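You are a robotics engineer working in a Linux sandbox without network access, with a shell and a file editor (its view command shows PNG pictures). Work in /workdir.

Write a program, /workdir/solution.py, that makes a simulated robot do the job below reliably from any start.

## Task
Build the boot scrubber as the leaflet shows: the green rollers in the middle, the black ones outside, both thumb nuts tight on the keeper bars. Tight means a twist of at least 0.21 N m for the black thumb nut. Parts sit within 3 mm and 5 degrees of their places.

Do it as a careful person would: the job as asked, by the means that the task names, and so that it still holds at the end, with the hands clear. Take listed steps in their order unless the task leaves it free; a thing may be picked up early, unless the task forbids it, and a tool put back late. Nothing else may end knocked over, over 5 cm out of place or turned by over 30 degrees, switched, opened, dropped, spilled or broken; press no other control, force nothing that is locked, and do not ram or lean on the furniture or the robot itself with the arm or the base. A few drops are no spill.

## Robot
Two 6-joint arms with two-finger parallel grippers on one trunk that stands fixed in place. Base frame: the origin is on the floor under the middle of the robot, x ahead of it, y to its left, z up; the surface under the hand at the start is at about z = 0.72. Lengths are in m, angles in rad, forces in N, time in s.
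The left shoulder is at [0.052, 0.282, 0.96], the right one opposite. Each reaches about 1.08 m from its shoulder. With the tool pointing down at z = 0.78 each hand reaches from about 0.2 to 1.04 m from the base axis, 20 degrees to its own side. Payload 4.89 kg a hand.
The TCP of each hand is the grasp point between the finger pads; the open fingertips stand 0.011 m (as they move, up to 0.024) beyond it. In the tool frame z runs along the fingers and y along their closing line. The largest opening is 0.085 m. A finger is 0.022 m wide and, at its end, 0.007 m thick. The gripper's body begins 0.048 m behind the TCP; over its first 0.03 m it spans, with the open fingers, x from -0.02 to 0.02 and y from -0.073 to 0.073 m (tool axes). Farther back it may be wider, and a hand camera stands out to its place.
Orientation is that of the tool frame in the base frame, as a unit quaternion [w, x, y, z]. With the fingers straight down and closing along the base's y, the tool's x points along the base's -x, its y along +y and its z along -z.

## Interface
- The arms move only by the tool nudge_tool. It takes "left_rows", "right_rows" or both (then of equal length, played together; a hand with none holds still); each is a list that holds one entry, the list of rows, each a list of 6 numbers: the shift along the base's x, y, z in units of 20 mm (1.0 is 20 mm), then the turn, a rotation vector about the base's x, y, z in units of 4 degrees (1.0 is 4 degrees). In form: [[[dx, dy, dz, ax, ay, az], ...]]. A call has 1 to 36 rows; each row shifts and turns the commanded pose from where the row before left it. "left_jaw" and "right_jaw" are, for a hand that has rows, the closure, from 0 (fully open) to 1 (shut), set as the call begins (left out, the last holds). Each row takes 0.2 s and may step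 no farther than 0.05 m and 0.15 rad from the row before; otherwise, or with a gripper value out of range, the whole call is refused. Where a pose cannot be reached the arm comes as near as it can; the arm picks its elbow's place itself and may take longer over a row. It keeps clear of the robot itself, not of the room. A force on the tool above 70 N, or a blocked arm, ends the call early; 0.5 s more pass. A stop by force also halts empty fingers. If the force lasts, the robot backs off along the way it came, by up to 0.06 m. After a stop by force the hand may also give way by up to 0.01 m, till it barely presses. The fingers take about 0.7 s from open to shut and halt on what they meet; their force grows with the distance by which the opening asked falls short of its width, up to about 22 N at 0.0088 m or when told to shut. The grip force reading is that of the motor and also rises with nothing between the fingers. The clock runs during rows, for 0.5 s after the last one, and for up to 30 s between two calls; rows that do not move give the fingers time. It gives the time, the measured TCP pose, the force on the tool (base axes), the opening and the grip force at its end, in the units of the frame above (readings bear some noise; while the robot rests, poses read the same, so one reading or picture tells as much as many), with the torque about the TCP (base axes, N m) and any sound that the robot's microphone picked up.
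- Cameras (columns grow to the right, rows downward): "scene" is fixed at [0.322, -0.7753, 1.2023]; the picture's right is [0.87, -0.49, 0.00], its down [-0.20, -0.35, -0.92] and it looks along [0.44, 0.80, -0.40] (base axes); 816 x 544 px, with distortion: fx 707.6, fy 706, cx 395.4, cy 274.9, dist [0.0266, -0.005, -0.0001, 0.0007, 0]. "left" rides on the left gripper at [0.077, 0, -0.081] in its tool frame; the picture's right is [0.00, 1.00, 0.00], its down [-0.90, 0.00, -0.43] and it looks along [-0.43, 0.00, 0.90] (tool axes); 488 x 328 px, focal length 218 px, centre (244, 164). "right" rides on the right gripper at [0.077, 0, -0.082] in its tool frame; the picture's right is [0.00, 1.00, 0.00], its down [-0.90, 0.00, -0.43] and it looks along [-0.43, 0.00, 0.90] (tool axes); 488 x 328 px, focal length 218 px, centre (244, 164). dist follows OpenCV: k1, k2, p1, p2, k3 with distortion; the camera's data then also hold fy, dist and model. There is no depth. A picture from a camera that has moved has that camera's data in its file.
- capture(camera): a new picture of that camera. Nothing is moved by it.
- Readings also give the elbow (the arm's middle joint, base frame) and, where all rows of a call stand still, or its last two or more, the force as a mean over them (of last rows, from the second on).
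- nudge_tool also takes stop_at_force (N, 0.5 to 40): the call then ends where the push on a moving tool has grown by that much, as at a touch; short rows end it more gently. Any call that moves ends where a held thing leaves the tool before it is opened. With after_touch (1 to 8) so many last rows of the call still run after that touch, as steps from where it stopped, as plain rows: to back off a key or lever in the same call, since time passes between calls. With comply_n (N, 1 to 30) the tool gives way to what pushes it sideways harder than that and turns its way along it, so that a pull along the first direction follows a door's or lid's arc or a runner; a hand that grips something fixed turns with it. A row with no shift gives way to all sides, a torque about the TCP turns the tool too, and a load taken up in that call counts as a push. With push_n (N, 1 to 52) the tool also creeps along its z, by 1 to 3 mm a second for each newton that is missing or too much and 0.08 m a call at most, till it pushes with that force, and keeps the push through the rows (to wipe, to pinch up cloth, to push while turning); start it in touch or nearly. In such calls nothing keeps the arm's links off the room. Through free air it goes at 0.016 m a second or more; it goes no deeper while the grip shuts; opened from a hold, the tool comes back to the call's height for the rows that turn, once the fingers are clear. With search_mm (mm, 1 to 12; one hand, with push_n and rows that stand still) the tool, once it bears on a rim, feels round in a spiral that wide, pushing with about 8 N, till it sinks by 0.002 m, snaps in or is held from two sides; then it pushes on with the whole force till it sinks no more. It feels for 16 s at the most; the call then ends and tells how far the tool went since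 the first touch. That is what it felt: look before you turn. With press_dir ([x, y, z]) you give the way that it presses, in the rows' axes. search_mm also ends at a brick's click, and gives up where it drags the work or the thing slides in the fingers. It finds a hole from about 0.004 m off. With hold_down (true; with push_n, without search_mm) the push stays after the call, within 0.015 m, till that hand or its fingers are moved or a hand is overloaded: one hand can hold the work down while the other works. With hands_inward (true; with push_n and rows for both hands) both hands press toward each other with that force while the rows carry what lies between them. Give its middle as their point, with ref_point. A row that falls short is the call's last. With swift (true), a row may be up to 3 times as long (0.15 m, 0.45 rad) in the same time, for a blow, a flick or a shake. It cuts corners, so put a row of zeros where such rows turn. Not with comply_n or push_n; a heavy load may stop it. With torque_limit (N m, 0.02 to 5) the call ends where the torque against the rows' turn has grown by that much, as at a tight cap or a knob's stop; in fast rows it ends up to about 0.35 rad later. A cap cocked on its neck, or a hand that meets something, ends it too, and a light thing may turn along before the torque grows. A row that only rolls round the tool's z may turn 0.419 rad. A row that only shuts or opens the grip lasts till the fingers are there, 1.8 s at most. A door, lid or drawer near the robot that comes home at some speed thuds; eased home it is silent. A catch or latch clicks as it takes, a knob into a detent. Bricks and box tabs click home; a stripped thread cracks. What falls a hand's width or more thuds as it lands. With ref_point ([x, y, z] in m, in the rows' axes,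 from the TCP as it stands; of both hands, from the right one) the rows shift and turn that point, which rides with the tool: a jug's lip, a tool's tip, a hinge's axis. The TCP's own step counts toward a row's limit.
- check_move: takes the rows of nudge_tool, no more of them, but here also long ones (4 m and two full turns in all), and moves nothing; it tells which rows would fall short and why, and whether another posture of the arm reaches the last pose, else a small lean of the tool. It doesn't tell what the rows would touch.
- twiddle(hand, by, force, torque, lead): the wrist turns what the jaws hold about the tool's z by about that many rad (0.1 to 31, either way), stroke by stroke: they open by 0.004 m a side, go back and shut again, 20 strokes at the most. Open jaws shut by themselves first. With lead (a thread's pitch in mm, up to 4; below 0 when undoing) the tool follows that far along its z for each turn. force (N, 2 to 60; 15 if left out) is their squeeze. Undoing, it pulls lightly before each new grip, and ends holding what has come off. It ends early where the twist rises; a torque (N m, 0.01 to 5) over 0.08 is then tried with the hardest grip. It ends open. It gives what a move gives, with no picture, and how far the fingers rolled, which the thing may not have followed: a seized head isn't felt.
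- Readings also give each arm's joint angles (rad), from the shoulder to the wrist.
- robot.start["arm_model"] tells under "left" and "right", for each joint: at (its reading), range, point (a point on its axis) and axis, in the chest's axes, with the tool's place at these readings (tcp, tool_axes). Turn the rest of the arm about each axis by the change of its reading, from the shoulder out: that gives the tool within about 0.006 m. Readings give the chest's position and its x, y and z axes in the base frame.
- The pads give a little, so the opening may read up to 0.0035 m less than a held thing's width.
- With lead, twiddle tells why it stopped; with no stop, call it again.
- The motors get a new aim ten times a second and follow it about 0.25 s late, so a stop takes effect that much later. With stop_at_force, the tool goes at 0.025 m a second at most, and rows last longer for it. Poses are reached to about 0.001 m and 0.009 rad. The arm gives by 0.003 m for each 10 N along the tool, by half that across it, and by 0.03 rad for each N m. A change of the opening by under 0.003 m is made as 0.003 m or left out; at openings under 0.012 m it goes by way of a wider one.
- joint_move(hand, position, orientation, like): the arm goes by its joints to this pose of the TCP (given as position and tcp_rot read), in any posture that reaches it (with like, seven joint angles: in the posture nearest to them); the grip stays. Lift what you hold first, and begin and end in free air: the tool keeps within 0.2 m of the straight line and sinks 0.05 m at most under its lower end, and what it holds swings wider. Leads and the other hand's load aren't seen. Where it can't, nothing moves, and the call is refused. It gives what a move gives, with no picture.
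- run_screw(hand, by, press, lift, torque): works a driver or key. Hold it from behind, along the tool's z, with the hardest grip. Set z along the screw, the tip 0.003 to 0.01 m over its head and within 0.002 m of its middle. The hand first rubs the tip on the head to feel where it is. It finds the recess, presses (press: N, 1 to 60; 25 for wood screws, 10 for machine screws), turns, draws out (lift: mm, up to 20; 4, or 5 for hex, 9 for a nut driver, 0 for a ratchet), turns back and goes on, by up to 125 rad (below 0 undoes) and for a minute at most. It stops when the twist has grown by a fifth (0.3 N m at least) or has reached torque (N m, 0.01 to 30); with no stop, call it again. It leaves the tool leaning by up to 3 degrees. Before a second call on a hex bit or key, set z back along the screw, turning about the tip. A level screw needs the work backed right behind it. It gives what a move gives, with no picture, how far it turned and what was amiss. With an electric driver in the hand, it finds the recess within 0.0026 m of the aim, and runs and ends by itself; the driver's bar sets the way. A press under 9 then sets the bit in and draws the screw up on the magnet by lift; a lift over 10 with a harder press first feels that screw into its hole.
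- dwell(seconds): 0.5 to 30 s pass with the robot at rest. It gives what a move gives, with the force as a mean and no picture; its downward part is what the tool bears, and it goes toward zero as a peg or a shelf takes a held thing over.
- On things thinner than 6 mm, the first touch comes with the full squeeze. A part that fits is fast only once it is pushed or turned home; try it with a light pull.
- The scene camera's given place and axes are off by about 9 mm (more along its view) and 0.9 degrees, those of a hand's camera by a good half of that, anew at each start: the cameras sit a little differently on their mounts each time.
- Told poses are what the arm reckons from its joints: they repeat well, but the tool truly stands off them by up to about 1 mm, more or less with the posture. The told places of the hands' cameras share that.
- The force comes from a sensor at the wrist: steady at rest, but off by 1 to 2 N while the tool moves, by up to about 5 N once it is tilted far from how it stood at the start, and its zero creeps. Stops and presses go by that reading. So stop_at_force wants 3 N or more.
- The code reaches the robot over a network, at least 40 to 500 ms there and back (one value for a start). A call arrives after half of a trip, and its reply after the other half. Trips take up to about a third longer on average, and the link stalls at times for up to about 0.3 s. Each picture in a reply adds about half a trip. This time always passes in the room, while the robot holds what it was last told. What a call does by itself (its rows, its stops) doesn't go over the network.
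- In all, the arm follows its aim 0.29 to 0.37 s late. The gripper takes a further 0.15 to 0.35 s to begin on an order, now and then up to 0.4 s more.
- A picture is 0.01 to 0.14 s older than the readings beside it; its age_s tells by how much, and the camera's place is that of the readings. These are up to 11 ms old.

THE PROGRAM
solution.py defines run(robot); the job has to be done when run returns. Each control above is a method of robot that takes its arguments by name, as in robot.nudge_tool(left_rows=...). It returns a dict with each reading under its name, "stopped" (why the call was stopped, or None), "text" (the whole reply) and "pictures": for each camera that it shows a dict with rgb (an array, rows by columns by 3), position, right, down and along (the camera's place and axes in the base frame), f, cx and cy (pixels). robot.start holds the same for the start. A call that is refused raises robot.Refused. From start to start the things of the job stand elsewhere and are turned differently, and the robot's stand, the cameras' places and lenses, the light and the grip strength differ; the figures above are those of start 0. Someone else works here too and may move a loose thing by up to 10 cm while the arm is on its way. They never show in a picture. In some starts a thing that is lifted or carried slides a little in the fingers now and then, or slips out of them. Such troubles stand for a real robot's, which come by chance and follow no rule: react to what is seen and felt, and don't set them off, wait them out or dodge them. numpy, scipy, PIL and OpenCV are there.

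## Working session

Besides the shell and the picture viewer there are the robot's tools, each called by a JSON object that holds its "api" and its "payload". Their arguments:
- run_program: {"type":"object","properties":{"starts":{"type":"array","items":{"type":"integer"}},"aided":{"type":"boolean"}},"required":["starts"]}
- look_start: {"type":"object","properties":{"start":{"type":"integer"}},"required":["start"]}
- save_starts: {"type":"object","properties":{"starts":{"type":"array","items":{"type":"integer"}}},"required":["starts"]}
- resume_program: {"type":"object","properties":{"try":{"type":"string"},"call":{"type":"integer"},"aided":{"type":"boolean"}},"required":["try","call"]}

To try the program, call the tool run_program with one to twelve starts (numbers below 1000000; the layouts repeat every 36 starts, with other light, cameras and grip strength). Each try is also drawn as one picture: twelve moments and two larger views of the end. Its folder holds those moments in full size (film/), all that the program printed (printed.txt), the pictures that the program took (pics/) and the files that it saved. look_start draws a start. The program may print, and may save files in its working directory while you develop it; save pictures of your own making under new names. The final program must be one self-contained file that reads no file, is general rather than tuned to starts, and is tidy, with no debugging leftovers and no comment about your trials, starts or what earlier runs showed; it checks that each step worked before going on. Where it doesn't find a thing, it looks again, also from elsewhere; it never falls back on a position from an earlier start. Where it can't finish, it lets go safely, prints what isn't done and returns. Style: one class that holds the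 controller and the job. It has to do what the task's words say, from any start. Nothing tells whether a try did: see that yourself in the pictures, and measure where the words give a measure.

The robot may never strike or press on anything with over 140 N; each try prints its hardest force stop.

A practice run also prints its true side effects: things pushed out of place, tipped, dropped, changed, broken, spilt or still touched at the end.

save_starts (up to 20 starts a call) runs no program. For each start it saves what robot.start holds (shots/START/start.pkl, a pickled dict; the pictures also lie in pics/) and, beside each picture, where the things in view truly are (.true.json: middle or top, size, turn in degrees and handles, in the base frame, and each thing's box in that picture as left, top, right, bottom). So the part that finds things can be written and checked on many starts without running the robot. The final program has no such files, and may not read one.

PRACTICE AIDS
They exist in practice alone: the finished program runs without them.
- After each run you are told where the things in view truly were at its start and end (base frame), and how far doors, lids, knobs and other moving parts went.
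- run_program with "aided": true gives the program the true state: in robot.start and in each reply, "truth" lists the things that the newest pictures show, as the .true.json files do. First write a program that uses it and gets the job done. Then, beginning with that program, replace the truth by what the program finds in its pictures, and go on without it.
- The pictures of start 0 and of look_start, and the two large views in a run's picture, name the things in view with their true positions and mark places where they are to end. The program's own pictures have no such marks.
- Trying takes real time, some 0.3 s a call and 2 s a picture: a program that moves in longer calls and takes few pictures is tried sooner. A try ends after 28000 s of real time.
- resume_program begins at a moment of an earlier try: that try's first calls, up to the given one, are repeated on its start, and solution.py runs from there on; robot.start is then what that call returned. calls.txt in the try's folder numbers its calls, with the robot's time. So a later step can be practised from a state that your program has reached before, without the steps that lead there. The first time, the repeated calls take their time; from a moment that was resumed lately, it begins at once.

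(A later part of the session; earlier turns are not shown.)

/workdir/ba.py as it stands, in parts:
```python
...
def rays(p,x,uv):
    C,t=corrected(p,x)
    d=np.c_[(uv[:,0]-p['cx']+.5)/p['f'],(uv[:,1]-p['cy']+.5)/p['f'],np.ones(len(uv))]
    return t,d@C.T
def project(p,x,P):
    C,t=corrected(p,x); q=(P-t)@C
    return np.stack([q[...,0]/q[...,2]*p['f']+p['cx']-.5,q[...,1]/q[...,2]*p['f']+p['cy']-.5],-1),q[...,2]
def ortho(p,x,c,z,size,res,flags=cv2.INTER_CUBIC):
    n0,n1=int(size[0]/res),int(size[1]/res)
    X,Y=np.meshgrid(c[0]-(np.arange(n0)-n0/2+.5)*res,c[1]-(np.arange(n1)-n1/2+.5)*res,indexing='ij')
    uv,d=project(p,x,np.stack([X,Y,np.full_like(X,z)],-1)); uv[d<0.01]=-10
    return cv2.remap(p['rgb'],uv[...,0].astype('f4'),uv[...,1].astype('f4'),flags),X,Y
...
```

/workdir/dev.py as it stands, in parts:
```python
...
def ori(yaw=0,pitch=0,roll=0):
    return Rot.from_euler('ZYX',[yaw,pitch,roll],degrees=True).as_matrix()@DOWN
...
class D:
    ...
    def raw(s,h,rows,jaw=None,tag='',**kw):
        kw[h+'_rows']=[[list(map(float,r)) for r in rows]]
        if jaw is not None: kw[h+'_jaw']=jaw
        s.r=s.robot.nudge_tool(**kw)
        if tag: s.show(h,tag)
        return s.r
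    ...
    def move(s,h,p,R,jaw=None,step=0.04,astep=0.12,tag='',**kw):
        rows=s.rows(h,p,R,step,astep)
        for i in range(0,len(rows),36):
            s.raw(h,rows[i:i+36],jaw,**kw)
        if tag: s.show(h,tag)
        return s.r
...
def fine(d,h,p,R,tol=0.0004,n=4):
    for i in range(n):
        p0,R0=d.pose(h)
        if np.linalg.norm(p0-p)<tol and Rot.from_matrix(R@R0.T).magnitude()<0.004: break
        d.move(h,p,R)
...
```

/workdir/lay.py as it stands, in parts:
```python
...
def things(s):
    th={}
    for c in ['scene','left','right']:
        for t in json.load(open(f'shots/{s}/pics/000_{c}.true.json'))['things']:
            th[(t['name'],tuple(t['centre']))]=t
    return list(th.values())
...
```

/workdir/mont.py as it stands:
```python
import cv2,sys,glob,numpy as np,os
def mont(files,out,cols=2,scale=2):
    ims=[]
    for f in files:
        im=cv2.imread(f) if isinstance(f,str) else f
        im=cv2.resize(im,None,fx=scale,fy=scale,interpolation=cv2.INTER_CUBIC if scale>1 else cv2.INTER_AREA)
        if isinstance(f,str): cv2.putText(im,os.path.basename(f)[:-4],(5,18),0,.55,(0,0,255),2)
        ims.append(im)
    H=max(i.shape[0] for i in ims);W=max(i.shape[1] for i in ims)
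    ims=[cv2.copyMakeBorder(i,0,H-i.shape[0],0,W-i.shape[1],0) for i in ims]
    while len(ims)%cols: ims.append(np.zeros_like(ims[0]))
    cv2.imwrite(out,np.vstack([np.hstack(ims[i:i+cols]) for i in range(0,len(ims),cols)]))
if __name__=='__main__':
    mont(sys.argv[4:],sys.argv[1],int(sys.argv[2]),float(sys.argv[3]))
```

View /workdir/view/a.png

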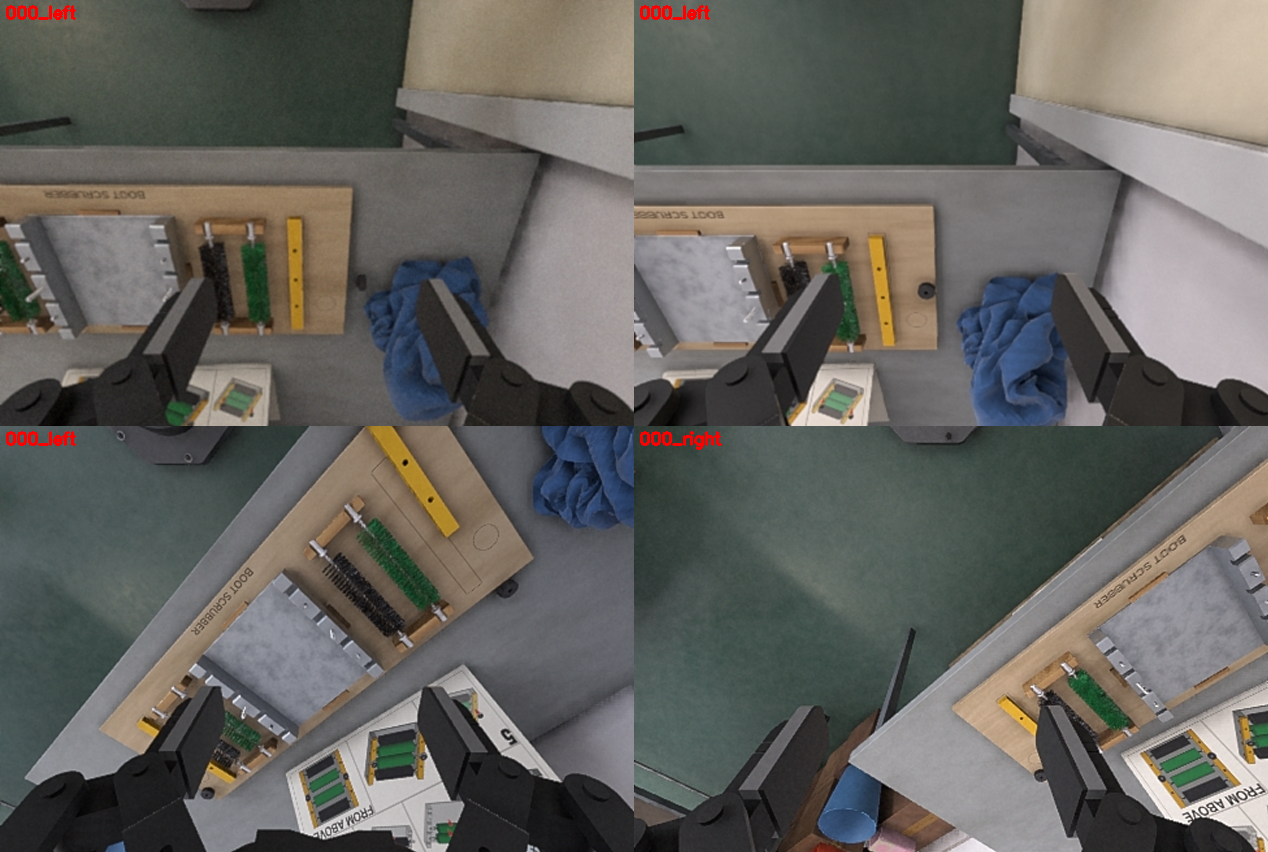

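```bash
cd /workdir && cat > t1.py <<'EOF'
import pickle
from dev import *
from ba import *
from lay import things
def at(s,h,uv,z):
    st=pickle.load(open(f'shots/{s}/start.pkl','rb'));p=st['pictures'][h]
    f=[t for t in things(s) if t['name'].endswith('frame')][0]
    t,d=rays(p,np.zeros(6),np.array([uv])/1.3)
    P=t+d[0]*(z-t[2])/d[0][2]
    return Rot.from_euler('z',-(f['yaw']+90),degrees=True).apply(P-[f['centre'][0],f['centre'][1],0])
print('table corner',at(15,'left',(539,153),.72),at(25,'left',(1121-634,170),.72),'board corner',at(15,'left',(352,187),.732),at(25,'left',(935-634,206),.732))
print('post foot',at(15,'left',(399,88),0),at(15,'left',(397,106),0),at(25,'left',(1011-634,95),0),at(25,'left',(1010-634,112),0))
print('door foot',at(15,'left',(405,85),0),at(15,'left',(412,2),0))
print('wall foot',at(15,'left',(403,145),0))
print('right table corner',at(23,'right',(850-634,752-426),.72), at(23,'right',(985-634,850-426),.72))
for z in (.8,.9): print('post',z,at(15,'left',(633,104),z),at(15,'left',(633,175),z))
for s in range(36):
    st=pickle.load(open(f'shots/{s}/start.pkl','rb'))
    f=[t for t in things(s) if t['name'].endswith('frame')]
    if f: print(s,f[0]['centre'][:2],st['left_position'],st['left_elbow'],st['right_position'])
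EOF
python3 t1.py
```

```text
table corner [-0.193   0.6364  0.72  ] [-0.2011  0.6373  0.72  ] board corner [-0.1465  0.3739  0.732 ] [-0.1506  0.3764  0.732 ]
post foot [-0.2547  0.6198  0.    ] [-0.1936  0.62    0.    ] [-0.2609  0.6165  0.    ] [-0.2028  0.6183  0.    ]
door foot [-0.2646  0.6402  0.    ] [-0.5087  0.63    0.    ]
wall foot [-0.0499  0.6611  0.    ]
right table corner [-0.2282 -0.6169  0.72  ] [ 0.2343 -0.6537  0.72  ]
post 0.8 [-0.264   0.6542  0.8   ] [-0.1866  0.6914  0.8   ]
post 0.9 [-0.272   0.5497  0.9   ] [-0.219   0.5752  0.9   ]
0 [0.773, -0.06] [0.5987, 0.2528, 1.0823] [0.1189, 0.409, 1.3809] [0.6509, -0.2797, 1.0483]
1 [0.723, -0.06] [0.6328, 0.3527, 1.0526] [0.138, 0.4219, 1.378] [0.5389, -0.1526, 1.0828]
2 [0.873, -0.01] [0.6083, 0.424, 1.0264] [0.1161, 0.4269, 1.3811] [0.6284, -0.1274, 0.9813]
3 [0.823, -0.06] [0.6191, 0.3725, 1.049] [0.1231, 0.423, 1.3799] [0.6469, -0.1828, 1.0246]
4 [0.723, -0.06] [0.5517, 0.3104, 1.062] [0.0619, 0.413, 1.385] [0.6684, -0.1744, 0.9977]
5 [0.723, -0.06] [0.599, 0.2532, 1.0146] [0.1351, 0.4081, 1.378] [0.6522, -0.2018, 0.9761]
6 [0.773, -0.06] [0.6062, 0.3237, 1.0476] [0.118, 0.4169, 1.3811] [0.6, -0.1402, 0.9913]
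7 [0.723, -0.01] [0.5212, 0.294, 1.0038] [0.053, 0.4131, 1.385] [0.6106, -0.1545, 0.9971]
8 [0.773, -0.06] [0.6922, 0.3396, 0.9949] [0.2099, 0.426, 1.358] [0.6313, -0.2222, 1.0346]
9 [0.773, -0.06] [0.553, 0.2471, 1.0571] [0.0811, 0.4109, 1.3843] [0.5612, -0.2287, 0.9839]
10 [0.723, -0.01] [0.6578, 0.3811, 0.9883] [0.177, 0.432, 1.3679] [0.5312, -0.1788, 1.0815]
12 [0.723, -0.01] [0.6285, 0.3418, 0.9782] [0.157, 0.423, 1.3741] [0.5554, -0.0755, 1.0568]
13 [0.773, -0.06] [0.6708, 0.3155, 1.0737] [0.177, 0.419, 1.369] [0.5384, -0.156, 0.9862]
14 [0.773, -0.06] [0.6847, 0.2833, 0.9796] [0.217, 0.4121, 1.355] [0.6255, -0.1837, 1.0554]
15 [0.723, -0.01] [0.5104, 0.3125, 1.0349] [0.0271, 0.4111, 1.3839] [0.5523, -0.0938, 1.0294]
16 [0.723, 0.04] [0.4683, 0.416, 0.9924] [-0.0131, 0.3879, 1.3768] [0.6122, -0.1312, 1.0158]
17 [0.773, -0.06] [0.5483, 0.263, 1.0746] [0.069, 0.4128, 1.385] [0.5978, -0.2445, 1.0233]
18 [0.723, -0.06] [0.6303, 0.2866, 1.0071] [0.158, 0.413, 1.374] [0.5579, -0.2077, 1.0257]
19 [0.723, -0.06] [0.5266, 0.2969, 1.0376] [0.0461, 0.4129, 1.3849] [0.6275, -0.2542, 0.9819]
20 [0.773, -0.06] [0.66, 0.2826, 1.0268] [0.181, 0.412, 1.367] [0.5963, -0.2699, 1.0531]
21 [0.773, -0.01] [0.5984, 0.2979, 1.0066] [0.1261, 0.4138, 1.38] [0.5493, -0.1109, 0.9925]
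22 [0.723, 0.04] [0.5679, 0.3168, 0.997] [0.097, 0.4151, 1.383] [0.5537, -0.0832, 0.9884]
23 [0.589, 0.433] [0.4292, 0.4839, 1.0623] [-0.055, 0.3431, 1.3622] [0.4718, 0.0472, 1.0729]
24 [0.823, -0.06] [0.5533, 0.3569, 1.0605] [0.0569, 0.4121, 1.3849] [0.5977, -0.2546, 1.0511]
25 [0.823, 0.04] [0.5827, 0.4391, 1.0215] [0.0931, 0.4229, 1.384] [0.5538, -0.0873, 0.9781]
26 [0.773, -0.06] [0.6083, 0.3669, 1.067] [0.1097, 0.4199, 1.3821] [0.5385, -0.1556, 0.9889]
27 [0.773, -0.06] [0.5815, 0.255, 1.0264] [0.1151, 0.41, 1.3809] [0.5439, -0.136, 1.0192]
28 [0.723, -0.01] [0.505, 0.3722, 1.058] [0.006, 0.4019, 1.3809] [0.6503, -0.1987, 1.0178]
29 [0.773, -0.01] [0.5768, 0.2927, 1.0561] [0.0919, 0.413, 1.384] [0.6735, -0.2218, 0.9822]
30 [0.773, -0.06] [0.5327, 0.3254, 1.0461] [0.0441, 0.4122, 1.385] [0.5258, -0.1929, 1.0001]
31 [0.823, -0.01] [0.7072, 0.3194, 0.9857] [0.229, 0.4219, 1.35] [0.6526, -0.2123, 1.0576]
32 [0.773, -0.06] [0.5945, 0.3408, 1.0063] [0.1148, 0.419, 1.382] [0.5234, -0.2011, 1.0117]
34 [0.823, -0.06] [0.6464, 0.3749, 1.0723] [0.146, 0.426, 1.376] [0.659, -0.2017, 1.0447]
35 [0.823, 0.04] [0.5712, 0.2925, 1.0042] [0.1019, 0.4139, 1.3829] [0.6403, -0.2017, 1.0801]
```

```bash
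cd /workdir && cat > t1.py <<'EOF'
import pickle
from dev import *
from ba import *
from lay import things
from mont import mont
ims=[]
for s in (1,4,5,7,10,12,13,15,16,18,19,22,26,28,30,32):
    st=pickle.load(open(f'shots/{s}/start.pkl','rb'));p=st['pictures']['right']
    f=[t for t in things(s) if t['name'].endswith('frame')][0]
    uv,_=project(p,np.zeros(6),np.array(f['centre']))
    im=cv2.getRectSubPix(p['rgb'],(190,140),(float(uv[0]),float(uv[1])-5))
    ims.append(im[...,::-1].copy())
mont(ims,'view/a.png',4,2)
EOF
python3 t1.py
```

```text
(no output)
```

View /workdir/view/a.png

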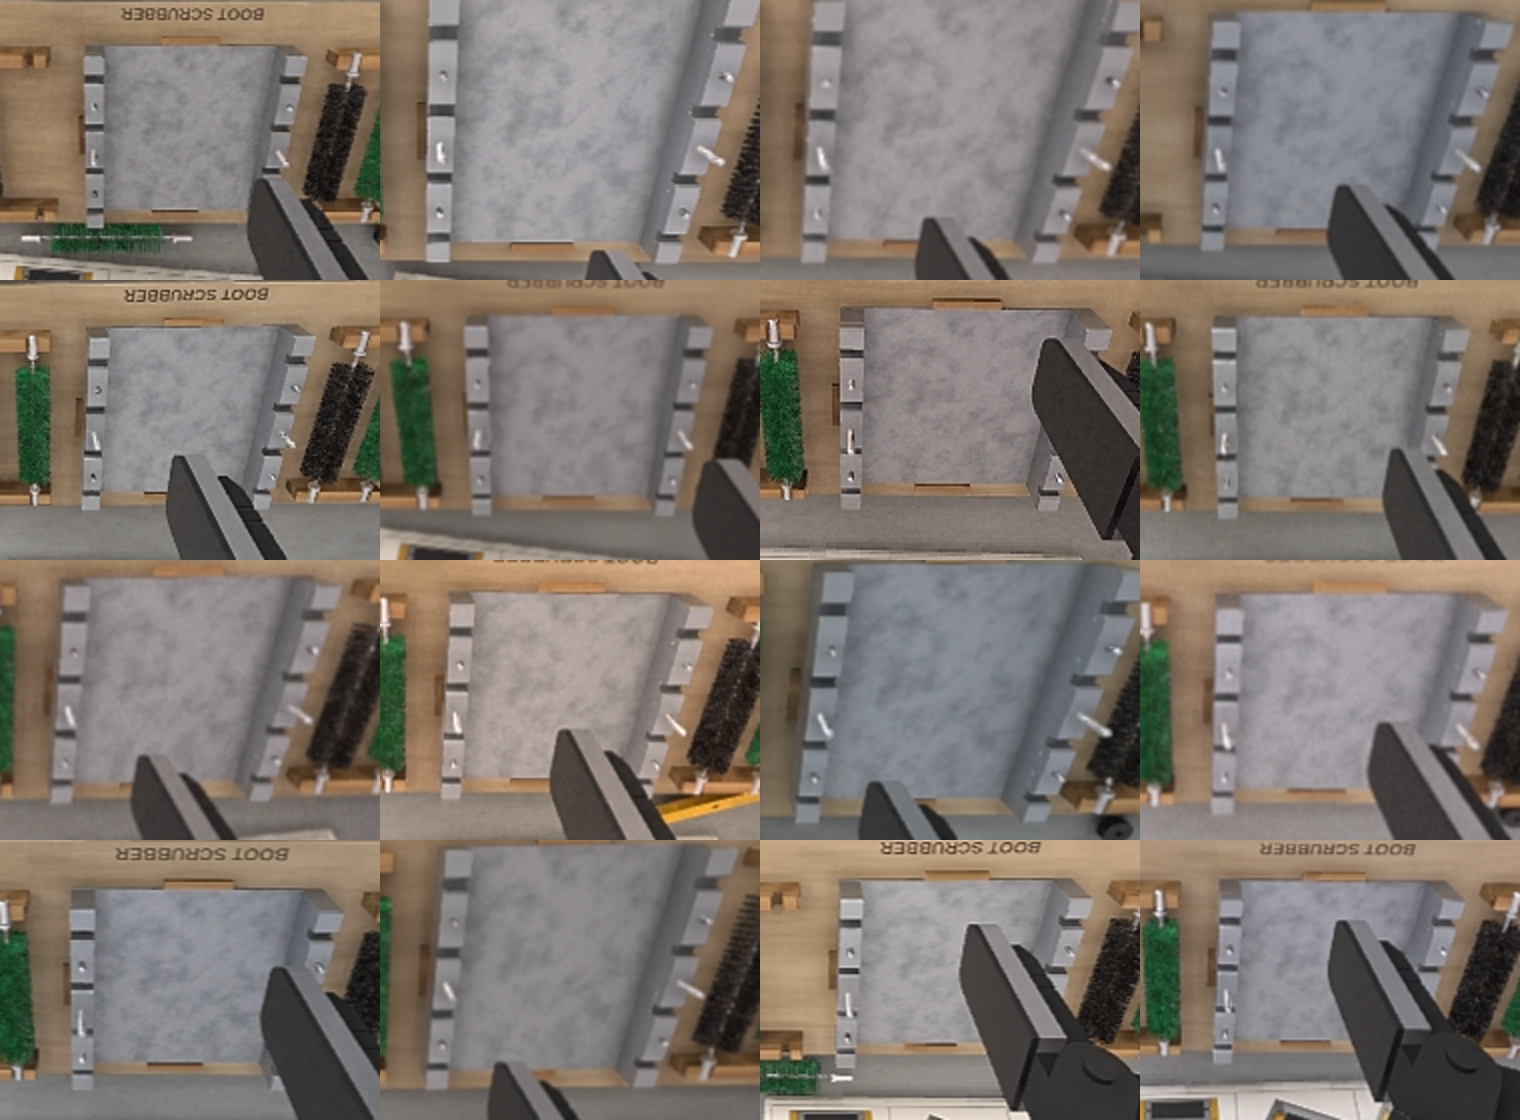

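```bash
cd /workdir && cat > t1.py <<'EOF'
import pickle
from dev import *
from ba import *
from lay import things
from mont import mont
for s in range(36):
    for t in things(s):
        if 'leaflet' in t['name'] or (s==0 and 'shirt' in t['name']): print(s,{k:v for k,v in t.items() if k!='box'})
ims=[]
for s in (2,5,7,13,19,22,28,31,34):
    st=pickle.load(open(f'shots/{s}/start.pkl','rb'));p=st['pictures']['right']
    f=[t for t in things(s) if t['name'].endswith('frame')][0]
    im,X,Y=ortho(p,np.zeros(6),np.array(f['centre'][:2])+[0.1,-0.1],.72,(.6,.9),.002)
    ims.append(im[...,::-1].copy())
mont(ims,'view/a.png',3,1)
EOF
python3 t1.py
```

```text
0 {'name': 'blue work t-shirt', 'centre': [0.855, 0.452, 0.774], 'corners': [[0.933, 0.386, 0.85], [0.973, 0.528, 0.728], [0.753, 0.525, 0.722], [0.751, 0.403, 0.734]], 'top_z': 0.87, 'own_corners': [[0.894, 0.531, 0.722], [0.853, 0.487, 0.721], [0.801, 0.536, 0.746], [0.837, 0.53, 0.721]], 'lies_open': 0.1, 'neck': [0.847, 0.436, 0.813]}
4 {'name': 'boot scrubber leaflet', 'centre': [1.008, -0.011, 0.853], 'size': [0.42, 0.193, 0.265], 'yaw': -100.0, 'tilt': 0, 'foot_top_z': [0.72, 0.985]}
5 {'name': 'boot scrubber leaflet', 'centre': [1.054, -0.112, 0.853], 'size': [0.42, 0.193, 0.265], 'yaw': -88.0, 'tilt': 0, 'foot_top_z': [0.72, 0.985]}
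```

View /workdir/view/a.png

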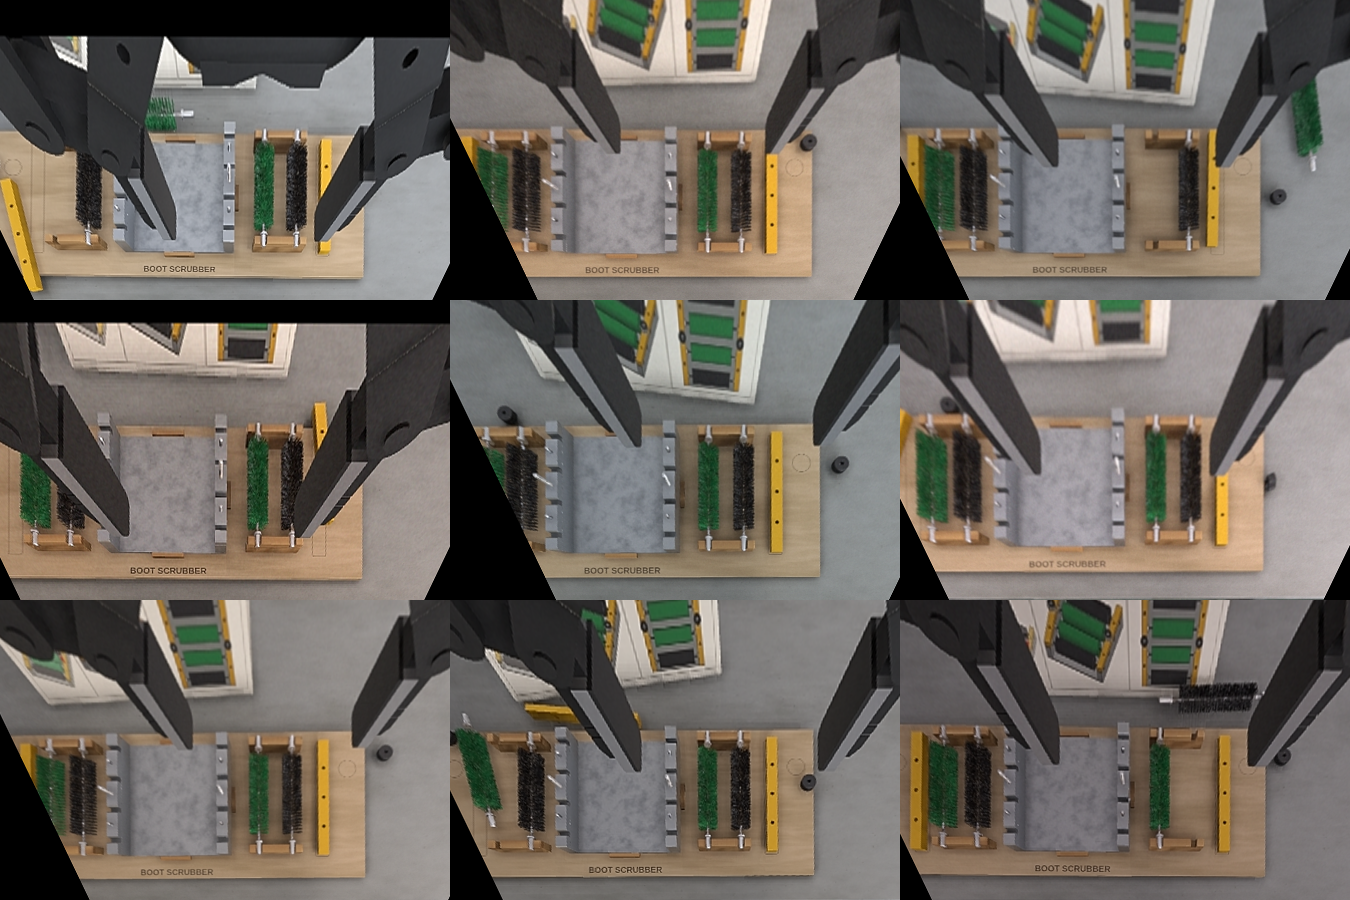

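```bash
cd /workdir && cat > solution.py <<'EOF'
import sys; sys.path.insert(0,'/workdir')
from dev import *
def run(robot):
    d=D(robot); h='right'
    F=np.array([0.773,-0.06])
    for yaw in (0,90):
        d.move(h,[F[0]-0.056,F[1]-0.04,0.85],ori(yaw),jaw=1.0)
        for depth in (0.003,0.007,0.012,0.02,0.03):
            z=0.768-depth+0.024
            d.move(h,[F[0]-0.056,F[1]-0.055,z],ori(yaw)); fine(d,h,np.array([F[0]-0.056,F[1]-0.055,z]),ori(yaw))
            d.raw(h,[[0,-0.05,0,0,0,0]]*34,stop_at_force=4)
            r=d.r; p=r['right_position']
            print(yaw,depth,'half %.1f'%((p[1]-(F[1]-0.09))*1000),p,r['right_contact_force'],r['right_gripper_width'],bool(r['stopped']))
        d.move(h,[F[0]-0.056,F[1]-0.04,p[2]],ori(yaw))
        d.move(h,[F[0]-0.056,F[1]-0.04,0.85],ori(yaw))
EOF
```

```text
(no output)
```

{"api": "run_program", "payload": {"starts": [0], "aided": true}}

```text
start 0: the program ran to its end; ended at 125 s after 63 calls; force stops 0; side effects: none; picture: runs/011_start0/film.png
truly, at the start (base frame, m): black brush roller middle [0.773, 0.106, 0.754], turned 0.0 degrees; green brush roller middle [0.773, 0.168, 0.754], turned 0.0 degrees; green brush roller middle [0.773, -0.226, 0.754], turned 0.0 degrees; black brush roller middle [0.773, -0.288, 0.754], turned 0.0 degrees; yellow keeper bar middle [0.682, 0.239, 0.738], turned 103.0 degrees; yellow keeper bar middle [0.773, -0.35, 0.738], turned -90.0 degrees; black thumb nut middle [0.867, 0.309, 0.74], turned 6.0 degrees; black thumb nut middle [0.856, -0.397, 0.74], turned 46.0 degrees; boot scrubber frame middle [0.773, -0.06, 0.763], turned -90.0 degrees; boot scrubber kit board middle [0.763, -0.06, 0.739], turned -90.0 degrees; blue work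 t-shirt middle [0.855, 0.452, 0.774], its own corners (two of the hem, then the upper outer ends) [[0.894, 0.531, 0.722], [0.853, 0.487, 0.721], [0.801, 0.536, 0.746], [0.837, 0.53, 0.721]], the middle of its top edge [0.847, 0.436, 0.813], 10% lying open
truly, at the end (base frame, m): black brush roller middle [0.773, 0.106, 0.754], turned 0.0 degrees; green brush roller middle [0.773, 0.168, 0.754], turned 0.0 degrees; green brush roller middle [0.773, -0.226, 0.754], turned 0.0 degrees; black brush roller middle [0.773, -0.288, 0.754], turned 0.0 degrees; yellow keeper bar middle [0.682, 0.239, 0.738], turned 103.0 degrees; yellow keeper bar middle [0.773, -0.35, 0.738], turned -90.0 degrees; black thumb nut middle [0.867, 0.309, 0.74], turned 6.0 degrees; black thumb nut middle [0.856, -0.397, 0.74], turned 46.0 degrees; boot scrubber frame middle [0.773, -0.06, 0.763], turned -90.0 degrees; boot scrubber kit board middle [0.763, -0.06, 0.739], turned -90.0 degrees; boot scrubber leaflet middle [1.1, -0.115, 0.853], turned -91.0 degrees; blue work t-shirt middle [0.855, 0.452, 0.774], its own corners (two of the hem, then the upper outer ends) [[0.894, 0.531, 0.722], [0.853, 0.487, 0.721], [0.801, 0.536, 0.746], [0.837, 0.53, 0.721]], the middle of its top edge [0.847, 0.436, 0.813], 10% lying open
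0 0.003 half 5.8 [0.7175, -0.1442, 0.7883] [0.4, 1.5, 0.1] 0.0 True
0 0.007 half 10.4 [0.7176, -0.1396, 0.785] [-0.7, 1.4, -0.8] 0.0 True
0 0.012 half 12.5 [0.7167, -0.1375, 0.7805] [0.0, 1.0, 0.1] 0.0 True
0 0.02 half 12.2 [0.7172, -0.1378, 0.7721] [0.0, 1.1, -0.4] 0.0 True
0 0.03 half 12.2 [0.7167, -0.1378, 0.7628] [0.3, 0.9, 0.0] 0.0 True
90 0.003 half 10.7 [0.7172, -0.1393, 0.7886] [0.2, 1.3, -0.3] 0.0 True
90 0.007 half 10.6 [0.7167, -0.1394, 0.7852] [0.4, 0.9, -0.3] 0.0 True
90 0.012 half 10.6 [0.717, -0.1394, 0.7808] [0.0, 1.0, -0.6] 0.0 True
90 0.02 half 10.5 [0.7173, -0.1395, 0.7718] [0.1, 0.9, -0.4] 0.0 True
90 0.03 half 10.5 [0.7168, -0.1395, 0.7621] [0.8, 0.9, -0.3] 0.0 True
```

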